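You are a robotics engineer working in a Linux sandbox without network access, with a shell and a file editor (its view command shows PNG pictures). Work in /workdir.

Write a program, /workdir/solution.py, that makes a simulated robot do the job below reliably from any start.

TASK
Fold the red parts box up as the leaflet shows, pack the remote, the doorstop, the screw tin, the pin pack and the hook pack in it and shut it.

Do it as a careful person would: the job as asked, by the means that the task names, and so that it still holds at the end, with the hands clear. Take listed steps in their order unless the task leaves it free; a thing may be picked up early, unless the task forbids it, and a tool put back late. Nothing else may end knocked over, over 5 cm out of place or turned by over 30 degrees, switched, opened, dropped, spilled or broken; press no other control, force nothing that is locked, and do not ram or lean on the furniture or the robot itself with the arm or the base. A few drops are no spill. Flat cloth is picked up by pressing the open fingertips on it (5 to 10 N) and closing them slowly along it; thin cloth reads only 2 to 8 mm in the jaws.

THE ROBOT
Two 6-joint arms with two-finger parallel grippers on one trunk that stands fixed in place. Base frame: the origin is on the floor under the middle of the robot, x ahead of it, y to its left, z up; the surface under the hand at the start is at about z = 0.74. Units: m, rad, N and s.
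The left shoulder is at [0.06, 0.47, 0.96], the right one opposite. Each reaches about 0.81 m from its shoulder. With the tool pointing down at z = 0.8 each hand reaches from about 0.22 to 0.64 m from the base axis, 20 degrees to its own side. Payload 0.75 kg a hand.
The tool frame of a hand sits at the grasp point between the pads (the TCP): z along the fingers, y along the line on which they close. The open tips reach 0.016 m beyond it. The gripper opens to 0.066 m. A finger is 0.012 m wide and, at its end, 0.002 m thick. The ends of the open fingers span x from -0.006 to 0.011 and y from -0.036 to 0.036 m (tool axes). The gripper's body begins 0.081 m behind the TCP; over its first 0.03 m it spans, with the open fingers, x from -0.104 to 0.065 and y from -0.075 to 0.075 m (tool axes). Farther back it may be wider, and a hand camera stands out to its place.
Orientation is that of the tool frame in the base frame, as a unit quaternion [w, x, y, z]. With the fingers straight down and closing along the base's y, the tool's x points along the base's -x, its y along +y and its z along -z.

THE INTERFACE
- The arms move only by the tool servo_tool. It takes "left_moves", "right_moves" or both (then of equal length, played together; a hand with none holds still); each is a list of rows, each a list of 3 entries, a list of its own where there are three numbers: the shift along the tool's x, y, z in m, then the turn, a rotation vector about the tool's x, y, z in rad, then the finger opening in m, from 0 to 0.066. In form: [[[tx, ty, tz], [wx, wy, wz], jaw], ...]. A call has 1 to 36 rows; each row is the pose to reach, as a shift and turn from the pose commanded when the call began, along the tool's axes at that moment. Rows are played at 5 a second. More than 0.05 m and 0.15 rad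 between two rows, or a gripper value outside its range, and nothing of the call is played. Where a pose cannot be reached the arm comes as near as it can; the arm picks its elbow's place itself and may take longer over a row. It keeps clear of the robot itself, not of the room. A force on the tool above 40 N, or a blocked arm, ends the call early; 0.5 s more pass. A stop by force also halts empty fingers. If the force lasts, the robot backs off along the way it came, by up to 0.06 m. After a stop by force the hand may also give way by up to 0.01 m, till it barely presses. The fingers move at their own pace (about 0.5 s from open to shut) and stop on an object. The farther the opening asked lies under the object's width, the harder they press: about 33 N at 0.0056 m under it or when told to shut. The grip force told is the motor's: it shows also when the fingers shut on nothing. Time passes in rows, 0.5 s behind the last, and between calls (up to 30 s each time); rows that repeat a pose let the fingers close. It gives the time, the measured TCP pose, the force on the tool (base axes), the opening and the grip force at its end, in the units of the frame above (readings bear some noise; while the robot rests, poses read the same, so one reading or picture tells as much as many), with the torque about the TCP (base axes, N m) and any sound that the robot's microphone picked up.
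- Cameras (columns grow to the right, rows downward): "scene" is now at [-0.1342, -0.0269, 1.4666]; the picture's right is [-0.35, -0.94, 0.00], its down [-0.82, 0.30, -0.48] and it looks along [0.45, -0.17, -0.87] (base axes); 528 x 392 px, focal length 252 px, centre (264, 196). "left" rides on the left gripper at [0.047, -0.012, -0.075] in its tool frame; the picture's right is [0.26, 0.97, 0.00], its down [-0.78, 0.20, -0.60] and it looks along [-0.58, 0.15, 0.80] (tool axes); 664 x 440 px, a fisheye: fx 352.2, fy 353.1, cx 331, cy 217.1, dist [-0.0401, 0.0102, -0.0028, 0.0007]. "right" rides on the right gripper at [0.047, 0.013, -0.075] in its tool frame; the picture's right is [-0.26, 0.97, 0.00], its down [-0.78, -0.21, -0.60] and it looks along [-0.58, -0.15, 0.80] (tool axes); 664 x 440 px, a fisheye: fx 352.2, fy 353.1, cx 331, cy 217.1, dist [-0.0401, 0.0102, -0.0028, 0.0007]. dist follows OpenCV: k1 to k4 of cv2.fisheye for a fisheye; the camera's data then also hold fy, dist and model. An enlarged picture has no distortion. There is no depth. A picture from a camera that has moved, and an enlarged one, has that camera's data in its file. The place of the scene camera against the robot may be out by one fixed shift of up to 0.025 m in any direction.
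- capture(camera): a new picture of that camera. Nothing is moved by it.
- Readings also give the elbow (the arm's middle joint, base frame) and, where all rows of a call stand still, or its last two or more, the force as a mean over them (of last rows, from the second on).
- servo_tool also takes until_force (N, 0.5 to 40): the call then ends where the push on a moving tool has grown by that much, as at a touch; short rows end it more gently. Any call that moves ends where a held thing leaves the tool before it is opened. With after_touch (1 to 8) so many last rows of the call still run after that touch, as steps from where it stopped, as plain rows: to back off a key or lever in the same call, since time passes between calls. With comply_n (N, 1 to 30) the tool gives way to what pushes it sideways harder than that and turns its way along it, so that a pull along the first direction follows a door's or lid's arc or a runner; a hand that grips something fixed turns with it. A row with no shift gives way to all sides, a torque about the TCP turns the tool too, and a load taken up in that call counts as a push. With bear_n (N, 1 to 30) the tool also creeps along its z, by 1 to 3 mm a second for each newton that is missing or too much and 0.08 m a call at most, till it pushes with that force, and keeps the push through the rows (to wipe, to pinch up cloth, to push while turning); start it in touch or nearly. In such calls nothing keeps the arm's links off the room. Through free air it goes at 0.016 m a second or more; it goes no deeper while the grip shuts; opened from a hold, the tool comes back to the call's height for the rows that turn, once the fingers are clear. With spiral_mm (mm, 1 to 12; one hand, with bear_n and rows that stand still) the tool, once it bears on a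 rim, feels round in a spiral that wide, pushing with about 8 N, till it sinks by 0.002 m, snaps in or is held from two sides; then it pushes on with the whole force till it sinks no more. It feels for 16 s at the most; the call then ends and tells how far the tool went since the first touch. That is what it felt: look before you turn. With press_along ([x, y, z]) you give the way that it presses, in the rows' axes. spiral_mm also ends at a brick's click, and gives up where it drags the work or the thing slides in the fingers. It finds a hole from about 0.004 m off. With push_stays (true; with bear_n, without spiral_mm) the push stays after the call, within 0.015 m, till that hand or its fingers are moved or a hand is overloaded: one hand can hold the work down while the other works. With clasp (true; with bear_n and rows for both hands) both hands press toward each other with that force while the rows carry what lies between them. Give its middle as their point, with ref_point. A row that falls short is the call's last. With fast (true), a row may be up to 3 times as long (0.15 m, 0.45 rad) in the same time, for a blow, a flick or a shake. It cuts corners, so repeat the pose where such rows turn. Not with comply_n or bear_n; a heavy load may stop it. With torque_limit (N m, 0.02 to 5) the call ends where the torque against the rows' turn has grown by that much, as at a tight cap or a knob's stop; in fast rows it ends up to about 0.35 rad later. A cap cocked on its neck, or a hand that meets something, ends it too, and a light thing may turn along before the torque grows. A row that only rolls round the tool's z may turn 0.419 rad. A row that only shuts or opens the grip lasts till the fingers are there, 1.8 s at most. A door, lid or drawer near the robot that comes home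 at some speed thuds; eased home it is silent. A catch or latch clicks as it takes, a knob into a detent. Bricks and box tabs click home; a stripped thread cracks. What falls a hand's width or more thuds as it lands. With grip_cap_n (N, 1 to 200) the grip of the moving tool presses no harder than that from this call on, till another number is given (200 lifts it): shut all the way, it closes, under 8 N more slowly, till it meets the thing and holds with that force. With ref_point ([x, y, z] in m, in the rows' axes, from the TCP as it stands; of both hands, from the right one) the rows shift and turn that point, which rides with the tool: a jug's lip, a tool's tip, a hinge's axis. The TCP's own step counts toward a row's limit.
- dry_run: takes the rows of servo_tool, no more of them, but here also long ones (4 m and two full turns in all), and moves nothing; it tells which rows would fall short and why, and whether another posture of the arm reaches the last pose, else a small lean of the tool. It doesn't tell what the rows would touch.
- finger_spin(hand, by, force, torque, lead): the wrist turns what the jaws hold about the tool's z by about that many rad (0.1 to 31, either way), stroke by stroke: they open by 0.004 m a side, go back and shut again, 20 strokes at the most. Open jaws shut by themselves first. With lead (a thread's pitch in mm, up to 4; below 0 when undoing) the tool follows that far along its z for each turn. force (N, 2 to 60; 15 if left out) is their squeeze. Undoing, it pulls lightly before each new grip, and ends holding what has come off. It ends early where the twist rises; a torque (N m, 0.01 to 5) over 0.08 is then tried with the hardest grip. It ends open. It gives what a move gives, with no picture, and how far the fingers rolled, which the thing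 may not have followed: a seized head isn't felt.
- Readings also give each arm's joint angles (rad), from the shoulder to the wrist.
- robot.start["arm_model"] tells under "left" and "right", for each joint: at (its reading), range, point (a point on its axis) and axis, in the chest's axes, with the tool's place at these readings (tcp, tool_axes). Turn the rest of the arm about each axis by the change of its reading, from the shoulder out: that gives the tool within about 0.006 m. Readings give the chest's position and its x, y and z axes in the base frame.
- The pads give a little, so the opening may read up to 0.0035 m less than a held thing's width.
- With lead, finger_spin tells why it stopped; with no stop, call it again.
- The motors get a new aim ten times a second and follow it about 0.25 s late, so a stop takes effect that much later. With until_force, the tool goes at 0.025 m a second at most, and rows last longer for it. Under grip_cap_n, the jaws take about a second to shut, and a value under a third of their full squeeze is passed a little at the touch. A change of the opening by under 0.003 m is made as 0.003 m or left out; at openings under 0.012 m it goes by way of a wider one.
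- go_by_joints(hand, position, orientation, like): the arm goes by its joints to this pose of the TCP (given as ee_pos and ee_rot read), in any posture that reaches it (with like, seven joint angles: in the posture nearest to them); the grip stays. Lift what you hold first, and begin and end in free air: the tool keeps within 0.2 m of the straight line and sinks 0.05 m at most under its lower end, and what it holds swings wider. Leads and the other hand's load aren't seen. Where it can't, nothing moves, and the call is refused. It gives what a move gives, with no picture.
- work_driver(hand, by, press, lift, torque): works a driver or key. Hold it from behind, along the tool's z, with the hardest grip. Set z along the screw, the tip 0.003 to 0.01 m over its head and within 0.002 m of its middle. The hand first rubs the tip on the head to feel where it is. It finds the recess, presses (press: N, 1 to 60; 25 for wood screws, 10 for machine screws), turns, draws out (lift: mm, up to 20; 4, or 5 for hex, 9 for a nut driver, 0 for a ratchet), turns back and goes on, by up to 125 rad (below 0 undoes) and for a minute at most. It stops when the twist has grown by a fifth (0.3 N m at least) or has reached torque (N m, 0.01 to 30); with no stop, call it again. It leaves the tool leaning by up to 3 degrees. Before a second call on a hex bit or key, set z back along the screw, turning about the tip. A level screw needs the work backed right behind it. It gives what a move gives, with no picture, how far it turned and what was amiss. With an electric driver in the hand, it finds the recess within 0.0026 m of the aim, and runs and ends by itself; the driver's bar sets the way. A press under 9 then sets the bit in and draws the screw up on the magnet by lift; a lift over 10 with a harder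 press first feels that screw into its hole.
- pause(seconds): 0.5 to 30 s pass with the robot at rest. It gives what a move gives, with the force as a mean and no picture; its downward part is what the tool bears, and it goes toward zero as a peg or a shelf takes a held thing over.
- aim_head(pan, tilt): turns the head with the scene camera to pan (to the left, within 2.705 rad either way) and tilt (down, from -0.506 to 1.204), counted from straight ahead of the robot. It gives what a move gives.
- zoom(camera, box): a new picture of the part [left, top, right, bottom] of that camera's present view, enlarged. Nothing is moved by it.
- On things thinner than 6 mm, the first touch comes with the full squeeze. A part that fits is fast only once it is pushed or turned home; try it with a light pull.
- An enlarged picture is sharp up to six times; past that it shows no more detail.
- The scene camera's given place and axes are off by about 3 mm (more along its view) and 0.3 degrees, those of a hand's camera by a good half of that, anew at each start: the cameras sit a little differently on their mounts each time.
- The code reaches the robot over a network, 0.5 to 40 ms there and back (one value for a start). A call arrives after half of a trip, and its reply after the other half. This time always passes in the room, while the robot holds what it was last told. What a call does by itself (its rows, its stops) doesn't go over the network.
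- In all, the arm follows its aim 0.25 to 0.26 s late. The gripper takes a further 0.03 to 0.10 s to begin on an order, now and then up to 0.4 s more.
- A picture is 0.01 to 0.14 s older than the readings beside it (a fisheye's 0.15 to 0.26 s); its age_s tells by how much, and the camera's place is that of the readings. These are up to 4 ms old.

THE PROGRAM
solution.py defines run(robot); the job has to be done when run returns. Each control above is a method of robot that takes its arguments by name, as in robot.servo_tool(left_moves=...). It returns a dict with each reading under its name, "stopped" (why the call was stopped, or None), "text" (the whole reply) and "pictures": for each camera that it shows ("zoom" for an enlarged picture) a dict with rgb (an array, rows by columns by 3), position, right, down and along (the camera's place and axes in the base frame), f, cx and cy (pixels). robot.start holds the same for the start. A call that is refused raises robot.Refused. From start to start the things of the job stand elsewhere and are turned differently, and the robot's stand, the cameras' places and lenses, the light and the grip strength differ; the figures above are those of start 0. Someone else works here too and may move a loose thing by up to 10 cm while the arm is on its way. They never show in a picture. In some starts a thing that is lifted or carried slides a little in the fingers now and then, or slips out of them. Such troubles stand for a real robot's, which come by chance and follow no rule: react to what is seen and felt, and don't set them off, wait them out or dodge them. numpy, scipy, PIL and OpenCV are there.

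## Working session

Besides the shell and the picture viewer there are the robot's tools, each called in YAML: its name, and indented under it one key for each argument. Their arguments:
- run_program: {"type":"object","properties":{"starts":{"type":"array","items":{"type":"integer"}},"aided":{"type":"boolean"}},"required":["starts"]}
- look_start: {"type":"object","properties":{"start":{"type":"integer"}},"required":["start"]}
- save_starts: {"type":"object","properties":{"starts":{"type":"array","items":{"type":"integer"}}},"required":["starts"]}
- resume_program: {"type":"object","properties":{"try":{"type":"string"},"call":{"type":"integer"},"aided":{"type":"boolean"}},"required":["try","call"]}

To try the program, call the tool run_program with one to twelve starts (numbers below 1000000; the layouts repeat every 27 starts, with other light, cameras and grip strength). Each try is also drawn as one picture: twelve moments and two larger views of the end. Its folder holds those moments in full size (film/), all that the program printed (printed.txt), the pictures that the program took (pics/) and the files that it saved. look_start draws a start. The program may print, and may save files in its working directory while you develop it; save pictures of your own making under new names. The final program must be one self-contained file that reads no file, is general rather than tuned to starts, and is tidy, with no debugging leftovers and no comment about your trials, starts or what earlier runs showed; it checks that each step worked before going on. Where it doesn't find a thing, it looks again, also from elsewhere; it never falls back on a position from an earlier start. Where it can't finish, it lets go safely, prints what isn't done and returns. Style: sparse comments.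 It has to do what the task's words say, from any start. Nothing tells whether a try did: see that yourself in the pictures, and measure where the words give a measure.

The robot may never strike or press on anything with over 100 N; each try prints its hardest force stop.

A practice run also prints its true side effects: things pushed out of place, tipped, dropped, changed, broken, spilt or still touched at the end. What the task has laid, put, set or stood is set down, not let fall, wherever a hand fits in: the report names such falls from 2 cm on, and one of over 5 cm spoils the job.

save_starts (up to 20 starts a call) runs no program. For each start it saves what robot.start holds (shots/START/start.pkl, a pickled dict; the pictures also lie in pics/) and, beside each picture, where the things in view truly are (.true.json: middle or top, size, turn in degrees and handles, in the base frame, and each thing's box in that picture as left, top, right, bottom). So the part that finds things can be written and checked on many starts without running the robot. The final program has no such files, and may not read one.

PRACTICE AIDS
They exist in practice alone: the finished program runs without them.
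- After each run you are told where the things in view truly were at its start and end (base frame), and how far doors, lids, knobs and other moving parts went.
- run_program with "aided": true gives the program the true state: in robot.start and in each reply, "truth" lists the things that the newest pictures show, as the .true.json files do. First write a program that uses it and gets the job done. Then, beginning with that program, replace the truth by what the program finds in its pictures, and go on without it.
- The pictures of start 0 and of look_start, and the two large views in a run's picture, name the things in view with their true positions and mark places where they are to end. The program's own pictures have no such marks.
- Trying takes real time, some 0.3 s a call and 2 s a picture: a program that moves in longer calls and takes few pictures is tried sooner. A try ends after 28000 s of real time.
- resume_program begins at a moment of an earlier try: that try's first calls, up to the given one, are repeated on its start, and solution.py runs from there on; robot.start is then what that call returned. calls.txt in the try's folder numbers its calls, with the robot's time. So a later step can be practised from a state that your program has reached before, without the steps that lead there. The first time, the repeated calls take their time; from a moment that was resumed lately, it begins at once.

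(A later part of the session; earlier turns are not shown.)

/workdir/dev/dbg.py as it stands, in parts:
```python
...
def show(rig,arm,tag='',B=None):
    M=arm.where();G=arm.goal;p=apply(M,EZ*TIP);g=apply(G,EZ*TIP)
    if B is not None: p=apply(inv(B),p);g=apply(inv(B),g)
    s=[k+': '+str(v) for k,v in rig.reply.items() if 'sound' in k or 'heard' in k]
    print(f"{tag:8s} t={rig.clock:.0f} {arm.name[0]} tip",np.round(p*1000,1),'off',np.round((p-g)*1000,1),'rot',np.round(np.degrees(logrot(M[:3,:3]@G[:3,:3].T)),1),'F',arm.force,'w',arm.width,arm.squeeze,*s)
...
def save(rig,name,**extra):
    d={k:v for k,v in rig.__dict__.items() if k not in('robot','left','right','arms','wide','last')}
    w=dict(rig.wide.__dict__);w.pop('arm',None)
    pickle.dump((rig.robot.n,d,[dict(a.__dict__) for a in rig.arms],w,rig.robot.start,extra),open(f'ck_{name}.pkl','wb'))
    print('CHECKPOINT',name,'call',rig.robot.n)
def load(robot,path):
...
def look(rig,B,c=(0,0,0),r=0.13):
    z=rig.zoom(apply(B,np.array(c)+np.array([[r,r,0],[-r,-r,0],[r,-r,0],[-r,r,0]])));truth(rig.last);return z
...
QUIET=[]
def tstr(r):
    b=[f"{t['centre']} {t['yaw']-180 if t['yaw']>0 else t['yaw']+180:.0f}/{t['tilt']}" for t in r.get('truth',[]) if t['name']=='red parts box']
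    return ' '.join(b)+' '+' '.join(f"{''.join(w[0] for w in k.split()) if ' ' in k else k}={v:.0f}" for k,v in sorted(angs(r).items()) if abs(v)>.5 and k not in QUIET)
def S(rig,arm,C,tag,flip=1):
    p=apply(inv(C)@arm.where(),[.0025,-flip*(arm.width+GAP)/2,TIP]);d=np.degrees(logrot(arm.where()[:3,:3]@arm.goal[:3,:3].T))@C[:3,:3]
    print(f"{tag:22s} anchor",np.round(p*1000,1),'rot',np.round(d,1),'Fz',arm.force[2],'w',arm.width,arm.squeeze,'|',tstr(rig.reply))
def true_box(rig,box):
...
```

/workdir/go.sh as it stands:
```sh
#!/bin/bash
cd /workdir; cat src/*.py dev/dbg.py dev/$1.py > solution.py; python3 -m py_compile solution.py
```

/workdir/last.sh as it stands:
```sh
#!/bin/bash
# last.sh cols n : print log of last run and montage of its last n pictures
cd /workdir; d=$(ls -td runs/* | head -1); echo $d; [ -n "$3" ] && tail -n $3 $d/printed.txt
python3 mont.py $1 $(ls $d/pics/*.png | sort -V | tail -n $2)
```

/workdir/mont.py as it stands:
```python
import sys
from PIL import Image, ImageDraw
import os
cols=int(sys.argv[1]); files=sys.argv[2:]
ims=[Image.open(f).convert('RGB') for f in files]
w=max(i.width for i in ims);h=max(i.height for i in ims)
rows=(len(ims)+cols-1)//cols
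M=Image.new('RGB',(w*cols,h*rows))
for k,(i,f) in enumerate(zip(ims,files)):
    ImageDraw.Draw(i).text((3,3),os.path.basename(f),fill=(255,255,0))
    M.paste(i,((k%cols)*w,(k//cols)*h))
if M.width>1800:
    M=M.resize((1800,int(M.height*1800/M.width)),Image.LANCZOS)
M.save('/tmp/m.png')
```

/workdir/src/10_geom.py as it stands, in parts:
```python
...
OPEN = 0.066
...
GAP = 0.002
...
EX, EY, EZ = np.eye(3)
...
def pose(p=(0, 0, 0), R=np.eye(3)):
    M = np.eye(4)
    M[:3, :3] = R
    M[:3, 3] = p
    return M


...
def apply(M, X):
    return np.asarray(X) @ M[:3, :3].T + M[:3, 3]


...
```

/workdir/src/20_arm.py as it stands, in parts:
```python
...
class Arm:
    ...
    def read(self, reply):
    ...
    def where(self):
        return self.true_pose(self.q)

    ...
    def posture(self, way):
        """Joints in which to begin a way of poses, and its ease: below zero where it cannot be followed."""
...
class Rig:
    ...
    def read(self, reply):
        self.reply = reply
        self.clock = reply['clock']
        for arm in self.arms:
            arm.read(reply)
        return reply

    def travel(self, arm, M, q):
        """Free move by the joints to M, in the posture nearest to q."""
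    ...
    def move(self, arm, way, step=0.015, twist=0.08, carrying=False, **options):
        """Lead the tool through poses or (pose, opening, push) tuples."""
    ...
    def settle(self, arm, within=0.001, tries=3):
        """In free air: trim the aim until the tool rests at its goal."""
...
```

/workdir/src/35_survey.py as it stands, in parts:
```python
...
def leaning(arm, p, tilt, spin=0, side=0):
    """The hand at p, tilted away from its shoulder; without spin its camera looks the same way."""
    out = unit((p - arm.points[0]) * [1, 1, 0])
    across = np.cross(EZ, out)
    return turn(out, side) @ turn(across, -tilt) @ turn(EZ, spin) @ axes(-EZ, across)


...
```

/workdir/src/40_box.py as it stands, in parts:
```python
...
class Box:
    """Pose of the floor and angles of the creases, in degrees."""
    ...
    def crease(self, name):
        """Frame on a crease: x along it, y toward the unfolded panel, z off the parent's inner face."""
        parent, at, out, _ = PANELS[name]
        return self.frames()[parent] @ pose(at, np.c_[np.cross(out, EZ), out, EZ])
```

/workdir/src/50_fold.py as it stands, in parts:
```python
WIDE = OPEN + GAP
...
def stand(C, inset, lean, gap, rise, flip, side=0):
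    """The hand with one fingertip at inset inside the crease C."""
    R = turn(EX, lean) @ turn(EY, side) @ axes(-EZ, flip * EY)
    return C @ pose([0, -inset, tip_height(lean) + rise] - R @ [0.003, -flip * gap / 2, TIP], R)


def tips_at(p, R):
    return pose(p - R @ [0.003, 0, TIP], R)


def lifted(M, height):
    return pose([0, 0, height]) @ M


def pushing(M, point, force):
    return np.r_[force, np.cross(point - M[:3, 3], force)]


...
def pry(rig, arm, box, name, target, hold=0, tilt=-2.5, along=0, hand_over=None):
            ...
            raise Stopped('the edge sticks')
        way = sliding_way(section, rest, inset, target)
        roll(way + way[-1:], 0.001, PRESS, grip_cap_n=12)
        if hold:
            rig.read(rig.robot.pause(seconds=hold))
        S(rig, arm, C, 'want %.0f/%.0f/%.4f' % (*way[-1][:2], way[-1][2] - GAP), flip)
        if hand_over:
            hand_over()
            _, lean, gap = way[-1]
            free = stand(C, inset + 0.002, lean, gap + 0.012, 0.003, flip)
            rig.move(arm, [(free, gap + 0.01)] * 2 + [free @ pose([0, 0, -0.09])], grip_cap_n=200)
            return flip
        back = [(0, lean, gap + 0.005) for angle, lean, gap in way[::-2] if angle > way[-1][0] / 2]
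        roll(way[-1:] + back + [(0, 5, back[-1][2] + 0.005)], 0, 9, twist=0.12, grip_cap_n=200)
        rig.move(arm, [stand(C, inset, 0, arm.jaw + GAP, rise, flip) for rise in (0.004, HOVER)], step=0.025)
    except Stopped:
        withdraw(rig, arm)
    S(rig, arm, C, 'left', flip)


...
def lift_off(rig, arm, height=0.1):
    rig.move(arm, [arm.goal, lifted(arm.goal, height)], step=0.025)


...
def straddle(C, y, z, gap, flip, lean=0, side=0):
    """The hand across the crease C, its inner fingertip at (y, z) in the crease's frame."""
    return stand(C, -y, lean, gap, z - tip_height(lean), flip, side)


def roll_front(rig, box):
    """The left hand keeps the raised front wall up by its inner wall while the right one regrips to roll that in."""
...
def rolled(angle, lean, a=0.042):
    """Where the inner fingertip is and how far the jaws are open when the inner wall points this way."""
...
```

resume_program:
  try: "041_start4"
  call: 190
  aided: true

```text
start 4: the program ran to its end; ended at 589 s after 112 calls; force stops 0; side effects: none; picture: runs/042_start4/film.png
truly, at the start (base frame, m): red parts box middle [0.404, -0.175, 0.741], turned 174.0 degrees; remote middle [0.368, 0.081, 0.749], turned 91.0 degrees; red parts box inside top [0.404, -0.177, 0.743], turned 174.0 degrees; doorstop middle [0.33, 0.168, 0.751], turned -145.0 degrees; screw tin middle [0.478, 0.163, 0.75], turned -118.0 degrees; pin pack middle [0.584, 0.048, 0.75], turned 72.0 degrees; hook pack middle [0.697, 0.181, 0.75], turned 92.0 degrees; red parts box right side middle [0.277, -0.162, 0.741], turned to 0.0 degrees (shut 90.0, open 0.0); red parts box right front ear middle [0.289, -0.045, 0.741], turned to -0.0 degrees (shut 90.0, open 0.0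); red parts box front wall middle [0.416, -0.057, 0.741], turned to -0.0 degrees (shut 90.0, open 0.0); red parts box right back ear middle [0.265, -0.279, 0.741], turned to 0.0 degrees (shut 90.0, open 0.0); red parts box back wall middle [0.393, -0.293, 0.741], turned to -0.0 degrees (shut 90.0, open 0.0); red parts box wall top middle [0.419, -0.027, 0.741], turned to -0.0 degrees (shut 90.0, open 0.0); red parts box inner wall middle [0.422, 0.002, 0.741], turned to -0.0 degrees (shut 90.0, open 0.0); red parts box left side middle [0.532, -0.188, 0.741], turned to 0.0 degrees (shut 90.0, open 0.0); red parts box left front ear middle [0.544, -0.071, 0.741], turned to -0.0 degrees (shut 90.0, open 0.0)
truly, at the end (base frame, m): red parts box middle [0.396, -0.278, 0.742], turned -179.0 degrees; remote middle [0.368, 0.081, 0.749], turned 91.0 degrees; red parts box inside top [0.396, -0.28, 0.743], turned -179.0 degrees; doorstop middle [0.33, 0.168, 0.751], turned -145.0 degrees; screw tin middle [0.478, 0.163, 0.75], turned -118.0 degrees; pin pack middle [0.584, 0.048, 0.75], turned 72.0 degrees; hook pack middle [0.697, 0.181, 0.75], turned 92.0 degrees; red parts box inner wall middle [0.394, -0.161, 0.801], turned to 90.6 degrees (shut 90.0, open 0.0); red parts box wall top middle [0.394, -0.145, 0.78], turned to 1.2 degrees (shut 90.0, open 0.0); red parts box front wall middle [0.394, -0.167, 0.76], turned to 42.9 degrees (shut 90.0, open 0.0); red parts box left front ear middle [0.472, -0.187, 0.773], turned to 86.0 degrees (shut 90.0, open 0.0); red parts box right front ear middle [0.319, -0.188, 0.772], turned to 85.1 degrees (shut 90.0, open 0.0); red parts box left side middle [0.502, -0.277, 0.768], turned to 79.8 degrees (shut 90.0, open 0.0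); red parts box right side middle [0.291, -0.279, 0.768], turned to 82.6 degrees (shut 90.0, open 0.0); red parts box left back ear middle [0.474, -0.366, 0.773], turned to 89.0 degrees (shut 90.0, open 0.0); red parts box right back ear middle [0.321, -0.367, 0.772], turned to 89.8 degrees (shut 90.0, open 0.0)
truly, parts that move: red parts box right side turns from 90 (shut) to 0 (open) degrees: 0 at the start, 0 to 142.1 on the way, 82.6 at the end; red parts box right front ear turns from 90 (shut) to 0 (open) degrees: -0 at the start, -16.3 to 148.1 on the way, 85.1 at the end; red parts box front wall turns from 90 (shut) to 0 (open) degrees: -0 at the start, -1.3 to 80.3 on the way, 42.9 at the end; red parts box right back ear turns from 90 (shut) to 0 (open) degrees: 0 at the start, -16.2 to 156.2 on the way, 89.8 at the end; red parts box back wall turns from 90 (shut) to 0 (open) degrees: -0 at the start, -0.8 to 0.2 on the way, 0.2 at the end; red parts box wall top turns from 90 (shut) to 0 (open) degrees: -0 at the start, -0.2 to 11.2 on the way, 1.2 at the end; red parts box inner wall turns from 90 (shut) to 0 (open) degrees: -0 at the start, -0 to 155.2 on the way, 90.6 at the end; red parts box left side turns from 90 (shut) to 0 (open) degrees: 0 at the start, 0 to 138.1 on the way, 79.8 at the end
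9, 0.742] 0/0 far=80 ffe=86 inner=90 near=84 nfe=85 top=2
[0.396, -0.269, 0.742] 0/0 far=80 ffe=86 inner=90 near=84 nfe=85 top=2
CHECKPOINT inner call 280
touch                  anchor [ 0.3 -7.1  1.6] rot [-0.1  0.3  0.1] Fz 25.5 w 0.0644 0.1 | [0.396, -0.272, 0.742] 0/0 far=80 ffe=86 inner=90 near=84 nfe=85 top=1
pinch -2.5 0 0.0648    anchor [ 0.2 -6.8  1.7] rot [-0.1  0.1  0.1] Fz 25.8 w 0.0636 12.0 | [0.396, -0.272, 0.742] 0/0 far=80 ffe=86 inner=90 near=84 nfe=85 top=1
want 42/36/0.0609      anchor [-0.9 -4.6  2.5] rot [-0.8 -0.1  0.3] Fz 21.8 w 0.0574 9.3 | [0.396, -0.275, 0.741] 1/0 far=80 ffe=86 front=36 inner=100 near=84 nfe=85 top=4
pinch -1.0 16 0.0595   anchor [-0.8 -5.   1.5] rot [-0.3  0.3 -0.3] Fz 18.8 w 0.0566 7.9 | [0.396, -0.276, 0.742] 1/0 far=80 ffe=86 front=11 inner=91 near=84 nfe=85 top=1
want 56/36/0.0559      anchor [-0.4 -6.4  1.8] rot [-0.2  0.2 -0.3] Fz 27.1 w 0.056 7.6 | [0.396, -0.276, 0.741] 1/0 far=80 ffe=86 front=48 inner=91 near=84 nfe=85 top=2
pinch -1.0 23 0.0560   anchor [-0.3 -5.8  1.7] rot [ 0.  -0.  -0.5] Fz 18.8 w 0.0546 6.9 | [0.396, -0.276, 0.742] 1/0 far=80 ffe=86 front=18 inner=91 near=84 nfe=85 top=2
want 64/36/0.0519      anchor [ 0.  -6.8  2. ] rot [-0.1  0.3 -0.4] Fz 27.4 w 0.0532 6.8 | [0.396, -0.276, 0.742] 1/0 far=80 ffe=86 front=56 inner=91 near=84 nfe=85 top=2
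pinch -1.0 27 0.0536   anchor [ 1.1 -6.3  1.5] rot [-0.  -0.  -0.1] Fz 20.0 w 0.0484 5.5 | [0.396, -0.276, 0.742] 1/0 far=80 ffe=86 front=30 inner=91 near=84 nfe=85 top=1
want 68/36/0.0493      anchor [ 1.3 -7.5  2.1] rot [-0.8 -0.3 -0.1] Fz 23.7 w 0.0414 2.5 | [0.396, -0.276, 0.742] 1/0 far=80 ffe=86 front=76 inner=91 near=83 nfe=87 top=1
pinch -1.0 30 0.0520   anchor [ 1.7 -8.6  1.6] rot [-0.7  0.2 -0.4] Fz 21.4 w 0.0406 3.1 | [0.396, -0.277, 0.742] 1/0 far=80 ffe=86 front=44 inner=91 near=83 nfe=85 top=1
want 80/30/0.0360      anchor [ 1.5 -9.   2. ] rot [-0.5 -0.4  0.2] Fz 14.1 w 0.0342 0.1 | [0.396, -0.277, 0.741] 1/0 far=80 ffe=87 front=80 inner=91 near=83 nfe=88 top=1
left                   anchor [ -0.9  -4.1 119.3] rot [-0.2  0.1  0.1] Fz -6.6 w 0.0465 0.2 | [0.396, -0.278, 0.742] 1/0 far=80 ffe=86 front=43 inner=91 near=83 nfe=85 top=1
[0.396, -0.278, 0.742] 1/0 far=80 ffe=86 front=43 inner=91 near=83 nfe=85 top=1
CHECKPOINT front call 301
   TRUTH box [0.396, -0.278, 0.742] yaw -179.0 tilt 0; inner wall=91; wall top=1; front wall=43; left front ear=86; right front ear=85; left side=80; right side=83; left back ear=89; right back ear=90
```

```bash
cd /workdir && cat > dev/e20.py <<'E'
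def run(robot):
    rig,x=load(robot,'/workdir/runs/042_start4/ck_front.pkl');L,R=rig.arms;box=Box(x['B']);true_box(rig,box)
    QUIET.extend(['near back ear','far back ear'])
    flip,away=roll_front(rig,box)
    true_box(rig,box)
    C=box.crease('front')@pose([0.05,0,0])
    y,z,gap=rolled(208,0)
    print(y,z,gap)
    top=straddle(C,y-0.004,0.1,0.06,flip)
    rig.move(R,[(top,0.058)],step=0.02);rig.settle(R)
    rig.move(R,[(straddle(C,y-0.002,z+0.004,0.058,flip),0.056),(straddle(C,y,z,gap,flip),gap-GAP)],step=0.008)
    S(rig,R,C,'taken',flip);look(rig,box.B,(0,.09,.05),.12)
    rig.move(L,[(L.goal,0.05),L.goal@pose([0,0,-0.08]),away],step=0.02)
    S(rig,R,C,'alone',flip);look(rig,box.B,(0,.09,.05),.12)
    save(rig,'taken',B=box.B,flip=flip)
    for a in (220,230,240,250,260,270):
        y,z,gap=rolled(a,0)
        rig.move(R,[(straddle(C,y,z,gap,flip),gap-GAP)]*2,step=0.004)
        S(rig,R,C,f'{a} {y:.4f} {z:.4f} {gap:.4f}',flip)
    look(rig,box.B,(0,.09,.05),.12)
    rig.move(R,[(R.goal,0)]*4)
    S(rig,R,C,'pinch',flip)
    look(rig,box.B,(0,.09,.05),.12)
    save(rig,'pinched',B=box.B,flip=flip)
E
./go.sh e20
```

```text
(no output)
```

resume_program:
  try: "042_start4"
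  call: 301
  aided: true

```text
start 4: the program crashed; ended at 622 s after 26 calls; force stops 1, the hardest at 40 N; side effects: parts box inner is still touched; picture: runs/043_start4/film.png
truly, at the start (base frame, m): red parts box middle [0.404, -0.175, 0.741], turned 174.0 degrees; remote middle [0.368, 0.081, 0.749], turned 91.0 degrees; red parts box inside top [0.404, -0.177, 0.743], turned 174.0 degrees; doorstop middle [0.33, 0.168, 0.751], turned -145.0 degrees; screw tin middle [0.478, 0.163, 0.75], turned -118.0 degrees; pin pack middle [0.584, 0.048, 0.75], turned 72.0 degrees; hook pack middle [0.697, 0.181, 0.75], turned 92.0 degrees; red parts box right side middle [0.277, -0.162, 0.741], turned to 0.0 degrees (shut 90.0, open 0.0); red parts box right front ear middle [0.289, -0.045, 0.741], turned to -0.0 degrees (shut 90.0, open 0.0); red parts box front wall middle [0.416, -0.057, 0.741], turned to -0.0 degrees (shut 90.0, open 0.0); red parts box right back ear middle [0.265, -0.279, 0.741], turned to 0.0 degrees (shut 90.0, open 0.0); red parts box back wall middle [0.393, -0.293, 0.741], turned to -0.0 degrees (shut 90.0, open 0.0); red parts box wall top middle [0.419, -0.027, 0.741], turned to -0.0 degrees (shut 90.0, open 0.0); red parts box inner wall middle [0.422, 0.002, 0.741], turned to -0.0 degrees (shut 90.0, open 0.0); red parts box left side middle [0.532, -0.188, 0.741], turned to 0.0 degrees (shut 90.0, open 0.0); red parts box left front ear middle [0.544, -0.071, 0.741], turned to -0.0 degrees (shut 90.0, open 0.0)
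truly, at the end (base frame, m): red parts box middle [0.397, -0.289, 0.741], turned 178.0 degrees; remote middle [0.368, 0.081, 0.749], turned 91.0 degrees; red parts box inside top [0.397, -0.291, 0.743], turned 178.0 degrees; doorstop middle [0.33, 0.168, 0.751], turned -145.0 degrees; pin pack middle [0.584, 0.048, 0.75], turned 72.0 degrees; hook pack middle [0.697, 0.181, 0.75], turned 92.0 degrees; red parts box wall top middle [0.401, -0.187, 0.797], turned to 3.0 degrees (shut 90.0, open 0.0); red parts box inner wall middle [0.4, -0.213, 0.798], turned to 101.9 degrees (shut 90.0, open 0.0); red parts box front wall middle [0.401, -0.193, 0.768], turned to 79.4 degrees (shut 90.0, open 0.0); red parts box left side middle [0.503, -0.293, 0.768], turned to 81.6 degrees (shut 90.0, open 0.0); red parts box right front ear middle [0.325, -0.197, 0.772], turned to 87.5 degrees (shut 90.0, open 0.0); red parts box left back ear middle [0.47, -0.381, 0.772], turned to 88.9 degrees (shut 90.0, open 0.0); red parts box right side middle [0.292, -0.285, 0.768], turned to 82.1 degrees (shut 90.0, open 0.0); red parts box back wall middle [0.393, -0.407, 0.741], turned to 0.0 degrees (shut 90.0, open 0.0); red parts box right back ear middle [0.318, -0.375, 0.772], turned to 89.7 degrees (shut 90.0, open 0.0); box leaflet middle [0.779, -0.227, 0.873], turned -81.0 degrees
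truly, parts that move: red parts box right side turns from 90 (shut) to 0 (open) degrees: 0 at the start, 0 to 89.7 on the way, 82.1 at the end; red parts box right front ear turns from 90 (shut) to 0 (open) degrees: -0 at the start, -3.3 to 148.1 on the way, 87.5 at the end; red parts box front wall turns from 90 (shut) to 0 (open) degrees: -0 at the start, -1.3 to 90.5 on the way, 79.4 at the end; red parts box right back ear turns from 90 (shut) to 0 (open) degrees: 0 at the start, -2.6 to 156.2 on the way, 89.7 at the end; red parts box back wall turns from 90 (shut) to 0 (open) degrees: -0 at the start, -1.9 to 0.2 on the way, 0 at the end; red parts box wall top turns from 90 (shut) to 0 (open) degrees: -0 at the start, -0.2 to 11.2 on the way, 3 at the end; red parts box inner wall turns from 90 (shut) to 0 (open) degrees: -0 at the start, -0 to 155.2 on the way, 101.9 at the end; red parts box left side turns from 90 (shut) to 0 (open) degrees: 0 at the start, 0 to 89.7 on the way, 81.6 at the end
 ear=90; left front ear=90; inner wall=105; wall top=3; front wall=90; left side=80; right side=82; left back ear=89; right back ear=90
CHECKPOINT held call 316
-0.03778800624425377 0.04160661575228099 0.03751692478190931
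STOP 319 servo_tool stopped in row 1 (left hand): the held thing left the tool; the commanded pose is now the measured one
taken                  anchor [  7.3 -24.5  59.7] rot [ 2.2 -2.2  0.3] Fz 6.1 w 0.0364 1.5 | [0.398, -0.286, 0.741] -1/0 far=81 ffe=90 front=90 inner=103 near=82 nfe=90 top=3
   TRUTH box [0.398, -0.286, 0.741] yaw 179.0 tilt 0; right front ear=90; left front ear=90; inner wall=103; wall top=3; front wall=90; left side=81; right side=82; left back ear=89; right back ear=90
alone                  anchor [  7.  -25.1  59.6] rot [ 2.1 -2.3  0.2] Fz 6.3 w 0.0364 2.1 | [0.397, -0.286, 0.741] -2/0 far=81 ffe=90 front=90 inner=104 near=82 nfe=90 top=4
   TRUTH box [0.397, -0.286, 0.741] yaw 178.0 tilt 0; left front ear=90; inner wall=104; wall top=4; front wall=90; left side=81; right front ear=90; left back ear=89; right side=82
CHECKPOINT taken call 323
220 -0.0331 0.0342 0.0321 anchor [  6.8 -15.   59.5] rot [ 2.6 -2.5  0.3] Fz 20.6 w 0.0305 0.7 | [0.396, -0.288, 0.742] -2/0 far=81 ffe=88 front=84 inner=100 near=82 nfe=88 top=4
230 -0.0281 0.0288 0.0266 anchor [ 6.7 -6.6 58.7] rot [ 3.4 -2.8  0.6] Fz 26.2 w 0.0258 1.4 | [0.397, -0.288, 0.742] -2/0 back=-1 far=81 ffe=88 front=81 inner=100 near=82 nfe=88 top=3
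240 -0.0239 0.0242 0.0219 anchor [ 6.9 -0.9 58.7] rot [ 3.4 -3.1  0.6] Fz 30.8 w 0.0218 3.3 | [0.397, -0.288, 0.744] -2/2 back=-2 far=81 ffe=88 front=81 inner=101 near=82 nfe=88 top=3
STOP 327 servo_tool stopped in row 3 (right hand): the force on the tool passed its limit at 40 N (the readings are from after the stop); the commanded pose is now the measured one
Traceback (most recent call last):
  File "solution.py", line 1041, in run
    rig.move(R,[(straddle(C,y,z,gap,flip),gap-GAP)]*2,step=0.004)
    ~~~~~~~~^^^^^^^^^^^^^^^^^^^^^^^^^^^^^^^^^^^^^^^^^^^^^^^^^^^^^
  File "solution.py", line 387, in move
    raise Stopped(why)
<run_path>.Stopped: stopped in row 3 (right hand): the force on the tool passed its limit at 40 N (the readings are from after the stop); the commanded pose is now the measured one
```

```bash
cd /workdir && head -30 runs/043_start4/printed.txt | cut -c1-240; ./last.sh 2 4
```

```text
left D405 [-0.9659 -0.1732 -0.1923] [np.float64(0.16448009887000503), np.float64(0.16551746658293376)]
touch                  anchor [  0.1 -23.8   1.6] rot [-0.2  0.4 -0.4] Fz 26.7 w 0.0658 0.1 | [0.396, -0.278, 0.741] 1/0 far=80 ffe=86 front=43 inner=91 near=83 nfe=85 top=1
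want 87/32/0.0472      anchor [  0.3 -24.4   2. ] rot [-0.3  0.  -0.3] Fz 17.5 w 0.047 0.0 | [0.396, -0.278, 0.741] 1/0 far=80 ffe=90 front=90 inner=91 near=82 nfe=90 top=1
over     t=605 l tip [-77.   -6.4  59. ] off [ 0.9  0.5 -1.3] rot [ 0.1 -0.1  0.1] F [-5.1 11.9  0.2] w 0.04 0.1
[0.396, -0.278, 0.741] 1/0 far=80 ffe=90 front=90 inner=91 near=82 nfe=90 top=1
down     t=607 l tip [-75.5 -11.2  40.7] off [ 2.4 -4.3 11.3] rot [-1.2 -0.5  0. ] F [-5.1 14.1  7.9] w 0.0406 1.1
[0.396, -0.278, 0.741] 1/0 far=80 ffe=90 front=90 inner=101 near=82 nfe=90 top=3
   TRUTH box [0.396, -0.278, 0.741] yaw -179.0 tilt 0; right front ear=90; left front ear=90; front wall=90; inner wall=101; wall top=3; left side=80; right side=82; left back ear=89; right back ear=90
alone    t=609 l tip [-77.9 -16.1  45.3] off [ 0.  -9.2 15.9] rot [-1.9 -1.  -0.7] F [-1.3  0.9  7.6] w 0.0417 3.7
[0.393, -0.295, 0.772] -8/16 far=80 ffe=90 front=90 inner=105 near=82 nfe=90 top=3
   TRUTH box [0.393, -0.295, 0.772] yaw 172.0 tilt 16; right front ear=90; left front ear=90; inner wall=105; wall top=3; front wall=90; left side=80; right side=82; left back ear=89; right back ear=90
CHECKPOINT held call 316
-0.03778800624425377 0.04160661575228099 0.03751692478190931
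STOP 319 servo_tool stopped in row 1 (left hand): the held thing left the tool; the commanded pose is now the measured one
taken                  anchor [  7.3 -24.5  59.7] rot [ 2.2 -2.2  0.3] Fz 6.1 w 0.0364 1.5 | [0.398, -0.286, 0.741] -1/0 far=81 ffe=90 front=90 inner=103 near=82 nfe=90 top=3
   TRUTH box [0.398, -0.286, 0.741] yaw 179.0 tilt 0; right front ear=90; left front ear=90; inner wall=103; wall top=3; front wall=90; left side=81; right side=82; left back ear=89; right back ear=90
alone                  anchor [  7.  -25.1  59.6] rot [ 2.1 -2.3  0.2] Fz 6.3 w 0.0364 2.1 | [0.397, -0.286, 0.741] -2/0 far=81 ffe=90 front=90 inner=104 near=82 nfe=90 top=4
   TRUTH box [0.397, -0.286, 0.741] yaw 178.0 tilt 0; left front ear=90; inner wall=104; wall top=4; front wall=90; left side=81; right front ear=90; left back ear=89; right side=82
CHECKPOINT taken call 323
220 -0.0331 0.0342 0.0321 anchor [  6.8 -15.   59.5] rot [ 2.6 -2.5  0.3] Fz 20.6 w 0.0305 0.7 | [0.396, -0.288, 0.742] -2/0 far=81 ffe=88 front=84 inner=100 near=82 nfe=88 top=4
230 -0.0281 0.0288 0.0266 anchor [ 6.7 -6.6 58.7] rot [ 3.4 -2.8  0.6] Fz 26.2 w 0.0258 1.4 | [0.397, -0.288, 0.742] -2/0 back=-1 far=81 ffe=88 front=81 inner=100 near=82 nfe=88 top=3
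240 -0.0239 0.0242 0.0219 anchor [ 6.9 -0.9 58.7] rot [ 3.4 -3.1  0.6] Fz 30.8 w 0.0218 3.3 | [0.397, -0.288, 0.744] -2/2 back=-2 far=81 ffe=88 front=81 inner=101 near=82 nfe=88 top=3
STOP 327 servo_tool stopped in row 3 (right hand): the force on the tool passed its limit at 40 N (the readings are from after the stop); the commanded pose is now the measured one
Traceback (most recent call last):
  File "solution.py", line 1041, in run
    rig.move(R,[(straddle(C,y,z,gap,flip),gap-GAP)]*2,step=0.004)
runs/043_start4
```

View /tmp/m.png

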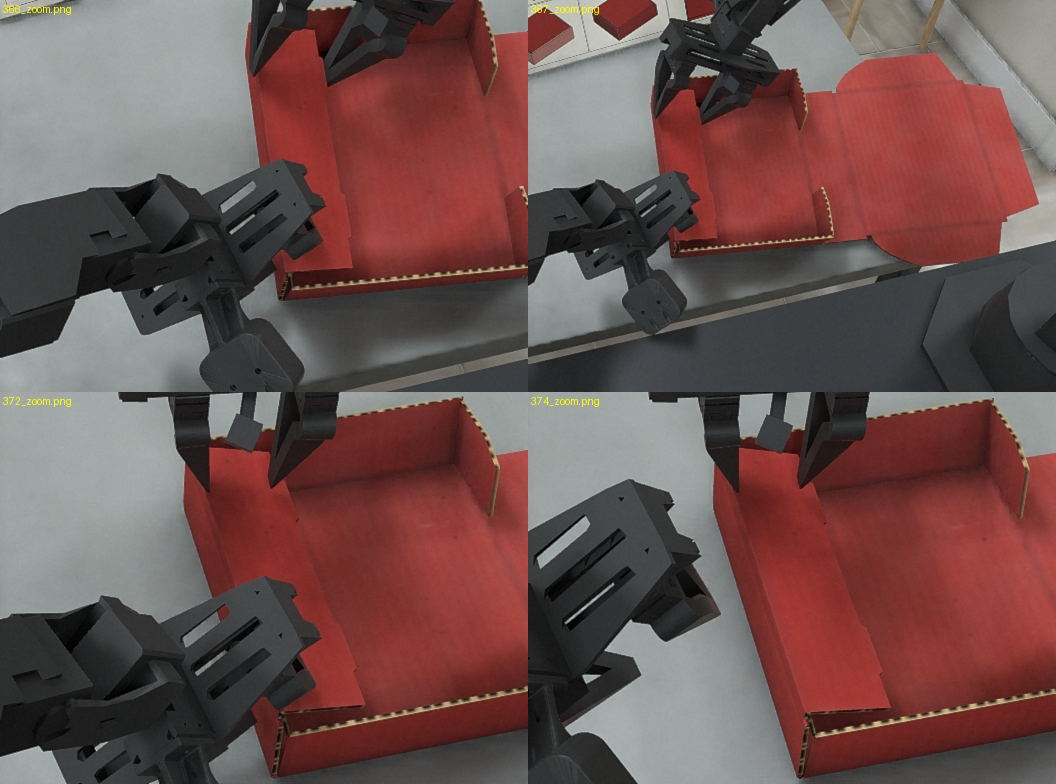

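```bash
cd /workdir && python3 - <<'E'
s=open('src/50_fold.py').read()
a=s.index("            _, lean, gap = way[-1]\n            free =")
b=s.index("            return flip\n        back =")
s=s[:a]+"""            rig.move(arm, [(stand(C, inset, way[-1][1], WIDE, 0.002, flip), OPEN)] * 2
                     + [stand(C, 0.061, 0, WIDE, rise, flip) for rise in (0.004, 0.072)], grip_cap_n=200)
"""+s[b:]
open('src/50_fold.py','w').write(s)
E
cat > dev/e20.py <<'E'
def run(robot):
    rig,x=load(robot,'/workdir/runs/042_start4/ck_front.pkl');L,R=rig.arms;box=Box(x['B']);true_box(rig,box)
    QUIET.extend(['near back ear','far back ear'])
    flip,away=roll_front(rig,box)
    true_box(rig,box)
    C=box.crease('front')@pose([0.05,0,0])
    y,z,gap=rolled(212,0)
    print(y,z,gap)
    rig.move(R,[straddle(C,y-0.002,0.072,WIDE,flip),straddle(C,y-0.002,0.052,WIDE,flip)],step=0.01)
    rig.move(R,[(straddle(C,y-0.002,0.048,gap+.004,flip),gap+.002),(straddle(C,y,z,gap,flip),gap-GAP)],step=0.004)
    S(rig,R,C,'taken',flip);look(rig,box.B,(0,.09,.05),.12)
    rig.move(L,[(L.goal,0.05),L.goal@pose([0,0,-0.08]),away],step=0.02)
    S(rig,R,C,'alone',flip);look(rig,box.B,(0,.09,.05),.12)
    save(rig,'taken',B=box.B,flip=flip)
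    for a in (220,230,240,250,260,270):
        y,z,gap=rolled(a,0)
        rig.move(R,[(straddle(C,y,z,gap,flip),gap-GAP)]*2,step=0.004)
        S(rig,R,C,f'{a} {y:.4f} {z:.4f} {gap:.4f}',flip)
    look(rig,box.B,(0,.09,.05),.12)
    rig.move(R,[(R.goal,0)]*4)
    S(rig,R,C,'pinch',flip)
    look(rig,box.B,(0,.09,.05),.12)
    save(rig,'pinched',B=box.B,flip=flip)
E
./go.sh e20
```

```text
(no output)
```

resume_program:
  try: "042_start4"
  call: 301
  aided: true

```text
start 4: the program ran to its end; ended at 628 s after 30 calls; force stops 0; side effects: parts box front is still touched; parts box inner is still touched; picture: runs/044_start4/film.png
truly, at the start (base frame, m): red parts box middle [0.404, -0.175, 0.741], turned 174.0 degrees; remote middle [0.368, 0.081, 0.749], turned 91.0 degrees; red parts box inside top [0.404, -0.177, 0.743], turned 174.0 degrees; doorstop middle [0.33, 0.168, 0.751], turned -145.0 degrees; screw tin middle [0.478, 0.163, 0.75], turned -118.0 degrees; pin pack middle [0.584, 0.048, 0.75], turned 72.0 degrees; hook pack middle [0.697, 0.181, 0.75], turned 92.0 degrees; red parts box right side middle [0.277, -0.162, 0.741], turned to 0.0 degrees (shut 90.0, open 0.0); red parts box right front ear middle [0.289, -0.045, 0.741], turned to -0.0 degrees (shut 90.0, open 0.0); red parts box front wall middle [0.416, -0.057, 0.741], turned to -0.0 degrees (shut 90.0, open 0.0); red parts box right back ear middle [0.265, -0.279, 0.741], turned to 0.0 degrees (shut 90.0, open 0.0); red parts box back wall middle [0.393, -0.293, 0.741], turned to -0.0 degrees (shut 90.0, open 0.0); red parts box wall top middle [0.419, -0.027, 0.741], turned to -0.0 degrees (shut 90.0, open 0.0); red parts box inner wall middle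 [0.422, 0.002, 0.741], turned to -0.0 degrees (shut 90.0, open 0.0); red parts box left side middle [0.532, -0.188, 0.741], turned to 0.0 degrees (shut 90.0, open 0.0); red parts box left front ear middle [0.544, -0.071, 0.741], turned to -0.0 degrees (shut 90.0, open 0.0)
truly, at the end (base frame, m): red parts box middle [0.398, -0.274, 0.742], turned 179.0 degrees; remote middle [0.368, 0.081, 0.749], turned 91.0 degrees; red parts box inside top [0.398, -0.276, 0.743], turned 179.0 degrees; doorstop middle [0.33, 0.168, 0.751], turned -145.0 degrees; screw tin middle [0.478, 0.163, 0.75], turned -118.0 degrees; pin pack middle [0.584, 0.048, 0.75], turned 72.0 degrees; hook pack middle [0.697, 0.181, 0.75], turned 92.0 degrees; red parts box inner wall middle [0.399, -0.189, 0.772], turned to 120.9 degrees (shut 90.0, open 0.0); red parts box front wall middle [0.399, -0.183, 0.768], turned to 90.5 degrees (shut 90.0, open 0.0); red parts box wall top middle [0.399, -0.186, 0.796], turned to 58.5 degrees (shut 90.0, open 0.0); red parts box left side middle [0.501, -0.275, 0.768], turned to 87.7 degrees (shut 90.0, open 0.0); red parts box right front ear middle [0.326, -0.185, 0.769], turned to 90.0 degrees (shut 90.0, open 0.0); red parts box left back ear middle [0.47, -0.363, 0.769], turned to 89.0 degrees (shut 90.0, open 0.0); red parts box right side middle [0.296, -0.273, 0.768], turned to 87.7 degrees (shut 90.0, open 0.0); red parts box back wall middle [0.397, -0.392, 0.742], turned to -0.0 degrees (shut 90.0, open 0.0); red parts box right back ear middle [0.324, -0.361, 0.769], turned to 89.8 degrees (shut 90.0, open 0.0)
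truly, parts that move: red parts box right side turns from 90 (shut) to 0 (open) degrees: 0 at the start, 0 to 87.7 on the way, 87.7 at the end; red parts box right front ear turns from 90 (shut) to 0 (open) degrees: -0 at the start, -0 to 93.4 on the way, 90 at the end; red parts box front wall turns from 90 (shut) to 0 (open) degrees: -0 at the start, -0 to 90.8 on the way, 90.5 at the end; red parts box right back ear turns from 90 (shut) to 0 (open) degrees: 0 at the start, 0 to 89.8 on the way, 89.8 at the end; red parts box back wall turns from 90 (shut) to 0 (open) degrees: -0 at the start, -0 to -0 on the way, -0 at the end; red parts box wall top turns from 90 (shut) to 0 (open) degrees: -0 at the start, -0 to 58.5 on the way, 58.5 at the end; red parts box inner wall turns from 90 (shut) to 0 (open) degrees: -0 at the start, -0 to 124.6 on the way, 120.9 at the end; red parts box left side turns from 90 (shut) to 0 (open) degrees: 0 at the start, 0 to 87.7 on the way, 87.7 at the end
=90
CHECKPOINT held call 316
-0.0364128989349197 0.039015463046440046 0.03589231784479534
taken                  anchor [  0.6 -33.4  43.1] rot [ 0.3 -0.6  0.3] Fz 11.3 w 0.0353 5.9 | [0.395, -0.277, 0.741] 1/0 far=82 ffe=90 front=90 inner=113 near=82 nfe=90 top=6
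   TRUTH box [0.395, -0.277, 0.741] yaw -179.0 tilt 0; right front ear=90; left front ear=90; inner wall=113; wall top=6; front wall=90; right side=82; left side=82; left back ear=89; right back ear=90
alone                  anchor [  0.6 -32.7  41.8] rot [ 0.4 -0.6 -0. ] Fz 7.5 w 0.0344 4.0 | [0.393, -0.276, 0.741] -1/0 far=83 ffe=90 front=90 inner=116 near=83 nfe=90 top=6
   TRUTH box [0.393, -0.276, 0.741] yaw 179.0 tilt 0; left front ear=90; inner wall=116; wall top=6; front wall=90; left side=83; right front ear=90; left back ear=89; right side=83
CHECKPOINT taken call 322
220 -0.0331 0.0342 0.0321 anchor [  0.4 -31.3  38.7] rot [ 0.2 -0.6 -0. ] Fz 10.9 w 0.0328 6.9 | [0.393, -0.276, 0.741] -1/0 far=83 ffe=90 front=90 inner=118 near=83 nfe=90 top=8
230 -0.0281 0.0288 0.0266 anchor [  3.1 -25.1  37.5] rot [ 0.4 -1.  -0.3] Fz 13.9 w 0.0277 14.1 | [0.395, -0.275, 0.741] -1/0 far=84 ffe=90 front=90 inner=121 near=84 nfe=90 top=12
240 -0.0239 0.0242 0.0219 anchor [  4.8 -21.2  35.8] rot [ 0.6 -1.3 -0.3] Fz 17.6 w 0.0244 13.9 | [0.397, -0.274, 0.741] -1/0 far=85 ffe=90 front=90 inner=122 near=85 nfe=90 top=18
250 -0.0194 0.0200 0.0177 anchor [  5.7 -16.   31.4] rot [ 0.6 -1.1 -0.2] Fz 16.6 w 0.0196 12.1 | [0.398, -0.274, 0.741] -1/0 far=86 ffe=90 front=90 inner=125 near=86 nfe=90 top=29
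260 -0.0140 0.0165 0.0120 anchor [  5.7 -11.1  28.7] rot [ 0.7 -1.1 -0.2] Fz 17.1 w 0.0146 15.1 | [0.398, -0.274, 0.741] -1/0 far=87 ffe=90 front=90 inner=124 near=87 nfe=90 top=40
270 -0.0078 0.0140 0.0080 anchor [ 6.7 -5.6 24.4] rot [ 0.8 -1.2 -0.3] Fz 13.5 w 0.0092 11.4 | [0.398, -0.274, 0.742] -1/0 far=88 ffe=90 front=90 inner=122 near=88 nfe=90 top=56
   TRUTH box [0.398, -0.274, 0.742] yaw 179.0 tilt 0; left front ear=90; inner wall=122; front wall=90; wall top=56; left side=88; right front ear=90; left back ear=89; right side=88
pinch                  anchor [ 6.5 -4.5 23.9] rot [ 0.8 -1.2 -0.4] Fz 13.1 w 0.0081 24.9 | [0.398, -0.274, 0.742] -1/0 far=88 ffe=90 front=90 inner=121 near=88 nfe=90 top=58
   TRUTH box [0.398, -0.274, 0.742] yaw 179.0 tilt 0; left front ear=90; inner wall=121; front wall=90; wall top=58; left side=88; right front ear=90; left back ear=89; right side=88
CHECKPOINT pinched call 331
```

```bash
cd /workdir && head -24 runs/044_start4/printed.txt | cut -c1-240; ./last.sh 2 4
```

```text
left D405 [-0.9659 -0.1732 -0.1923] [np.float64(0.16448009887000503), np.float64(0.16551746658293376)]
touch                  anchor [  0.8 -24.7   1.6] rot [-0.5  0.1 -0. ] Fz 26.7 w 0.0658 0.0 | [0.396, -0.278, 0.741] 1/0 far=80 ffe=86 front=43 inner=91 near=83 nfe=85 top=1
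want 87/32/0.0472      anchor [  0.9 -25.2   1.9] rot [-0.6 -0.4  0.2] Fz 19.3 w 0.047 0.1 | [0.396, -0.278, 0.741] 1/0 far=80 ffe=91 front=91 inner=91 near=82 nfe=91 top=1
over     t=604 l tip [-78.1  -5.9  57.1] off [-0.2  1.  -3.3] rot [ 0.1 -0.1  0. ] F [ 2.2 -8.4 -1.2] w 0.04 0.1
[0.396, -0.278, 0.741] 1/0 far=80 ffe=92 front=91 inner=91 near=82 nfe=93 top=1
down     t=606 l tip [-77.  -11.9  41.5] off [ 0.9 -5.  12.2] rot [-1.2 -0.3  0.2] F [-3.9 13.   9.4] w 0.0406 1.4
[0.396, -0.278, 0.741] 1/0 far=80 ffe=92 front=91 inner=98 near=82 nfe=93 top=3
   TRUTH box [0.396, -0.278, 0.741] yaw -179.0 tilt 0; right front ear=93; left front ear=92; front wall=91; inner wall=98; wall top=3; left side=80; right side=82; left back ear=89; right back ear=90
alone    t=610 l tip [-77.1 -11.5  37.8] off [ 0.8 -4.6  8.4] rot [-1.1 -0.3  0.2] F [-2.8  8.3  6.7] w 0.0406 1.6
[0.395, -0.278, 0.741] 0/0 far=81 ffe=90 front=90 inner=108 near=82 nfe=90 top=3
   TRUTH box [0.395, -0.278, 0.741] yaw -180.0 tilt 0; right front ear=90; left front ear=90; inner wall=108; wall top=3; front wall=90; right side=82; left side=81; left back ear=89; right back ear=90
CHECKPOINT held call 316
-0.0364128989349197 0.039015463046440046 0.03589231784479534
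taken                  anchor [  0.6 -33.4  43.1] rot [ 0.3 -0.6  0.3] Fz 11.3 w 0.0353 5.9 | [0.395, -0.277, 0.741] 1/0 far=82 ffe=90 front=90 inner=113 near=82 nfe=90 top=6
   TRUTH box [0.395, -0.277, 0.741] yaw -179.0 tilt 0; right front ear=90; left front ear=90; inner wall=113; wall top=6; front wall=90; right side=82; left side=82; left back ear=89; right back ear=90
alone                  anchor [  0.6 -32.7  41.8] rot [ 0.4 -0.6 -0. ] Fz 7.5 w 0.0344 4.0 | [0.393, -0.276, 0.741] -1/0 far=83 ffe=90 front=90 inner=116 near=83 nfe=90 top=6
   TRUTH box [0.393, -0.276, 0.741] yaw 179.0 tilt 0; left front ear=90; inner wall=116; wall top=6; front wall=90; left side=83; right front ear=90; left back ear=89; right side=83
CHECKPOINT taken call 322
220 -0.0331 0.0342 0.0321 anchor [  0.4 -31.3  38.7] rot [ 0.2 -0.6 -0. ] Fz 10.9 w 0.0328 6.9 | [0.393, -0.276, 0.741] -1/0 far=83 ffe=90 front=90 inner=118 near=83 nfe=90 top=8
230 -0.0281 0.0288 0.0266 anchor [  3.1 -25.1  37.5] rot [ 0.4 -1.  -0.3] Fz 13.9 w 0.0277 14.1 | [0.395, -0.275, 0.741] -1/0 far=84 ffe=90 front=90 inner=121 near=84 nfe=90 top=12
240 -0.0239 0.0242 0.0219 anchor [  4.8 -21.2  35.8] rot [ 0.6 -1.3 -0.3] Fz 17.6 w 0.0244 13.9 | [0.397, -0.274, 0.741] -1/0 far=85 ffe=90 front=90 inner=122 near=85 nfe=90 top=18
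250 -0.0194 0.0200 0.0177 anchor [  5.7 -16.   31.4] rot [ 0.6 -1.1 -0.2] Fz 16.6 w 0.0196 12.1 | [0.398, -0.274, 0.741] -1/0 far=86 ffe=90 front=90 inner=125 near=86 nfe=90 top=29
260 -0.0140 0.0165 0.0120 anchor [  5.7 -11.1  28.7] rot [ 0.7 -1.1 -0.2] Fz 17.1 w 0.0146 15.1 | [0.398, -0.274, 0.741] -1/0 far=87 ffe=90 front=90 inner=124 near=87 nfe=90 top=40
270 -0.0078 0.0140 0.0080 anchor [ 6.7 -5.6 24.4] rot [ 0.8 -1.2 -0.3] Fz 13.5 w 0.0092 11.4 | [0.398, -0.274, 0.742] -1/0 far=88 ffe=90 front=90 inner=122 near=88 nfe=90 top=56
runs/044_start4
```

View /tmp/m.png

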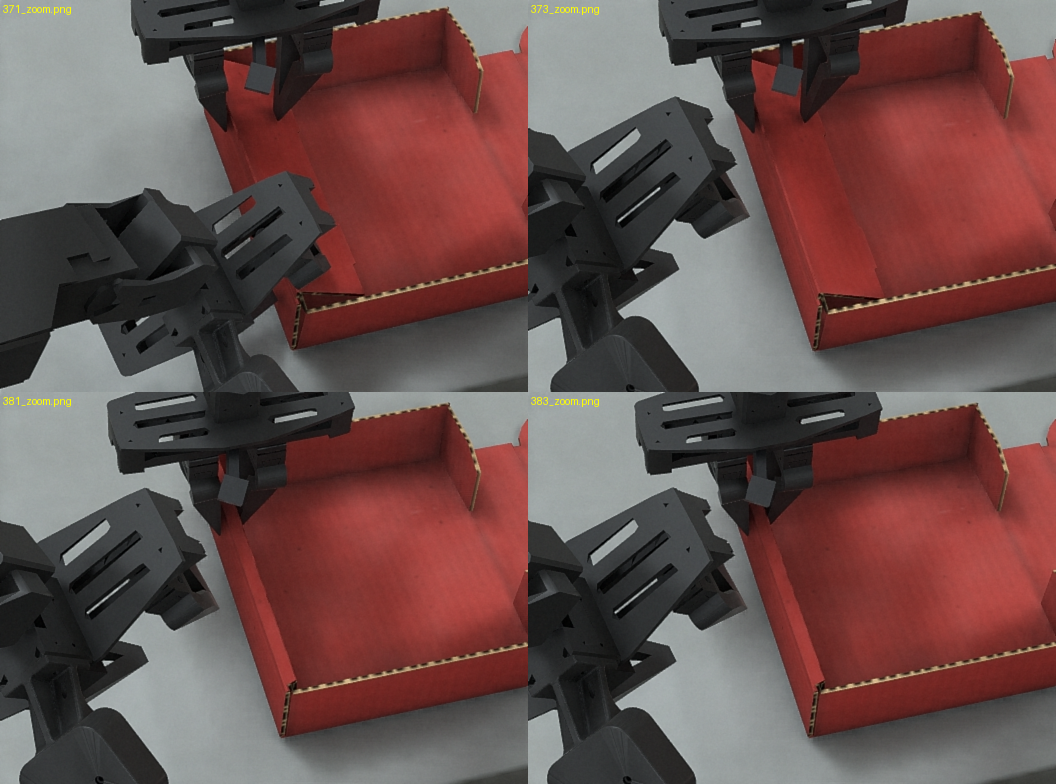

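```bash
cd /workdir && cat > dev/e21.py <<'E'
def run(robot):
    rig,x=load(robot,'/workdir/runs/044_start4/ck_pinched.pkl');L,R=rig.arms;box=Box(x['B']);true_box(rig,box);flip=x['flip']
    QUIET.extend(['near back ear','far back ear'])
    C=box.crease('front')@pose([0.05,0,0])
    M=R.where()
    for f in (10,18,25):
        rig.move(R,[(M,0,pushing(M,M[:3,3],-f*EZ))]*3)
        S(rig,R,C,f'push {f}',flip)
    rig.move(R,[(M,0)]*2);S(rig,R,C,f'relax',flip)
    # left presses the rim
    p=apply(box.crease('front'),[-0.06,-0.005,0.058])
    ways=[[tips_at(p+EZ*rise,leaning(L,p,38,spin)) for rise in (0.05,-0.02,0)] for spin in (0,180,90,-90)]
    print([L.posture(w)[1] for w in ways])
    way=ways[2]
    print('closing dir',way[0][:3,1],'D405',-way[0][:3,0],'z',way[0][:3,2])
    rig.travel(L,way[0],L.posture(way)[0])
    rig.move(L,[(lifted(way[2],.008),0.02)]);rig.settle(L);show(rig,L,'over',box.crease('front'));look(rig,box.B,(0,.09,.05),.12)
    for f in (5,12,20,27):
        rig.move(L,[(way[2],0.02,pushing(way[2],p,-f*EZ))]*3);show(rig,L,f'{f}',box.crease('front'));print(tstr(rig.reply))
    look(rig,box.B,(0,.09,.05),.12)
    rig.move(R,[(M,0.012)]*4);S(rig,R,C,f'loose',flip)
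    rig.move(R,[(M,0.03)]*4);S(rig,R,C,f'open',flip)
    lift_off(rig,L,.03);print(tstr(rig.reply))
    look(rig,box.B,(0,.09,.05),.12)
E
./go.sh e21
```

```text
(no output)
```

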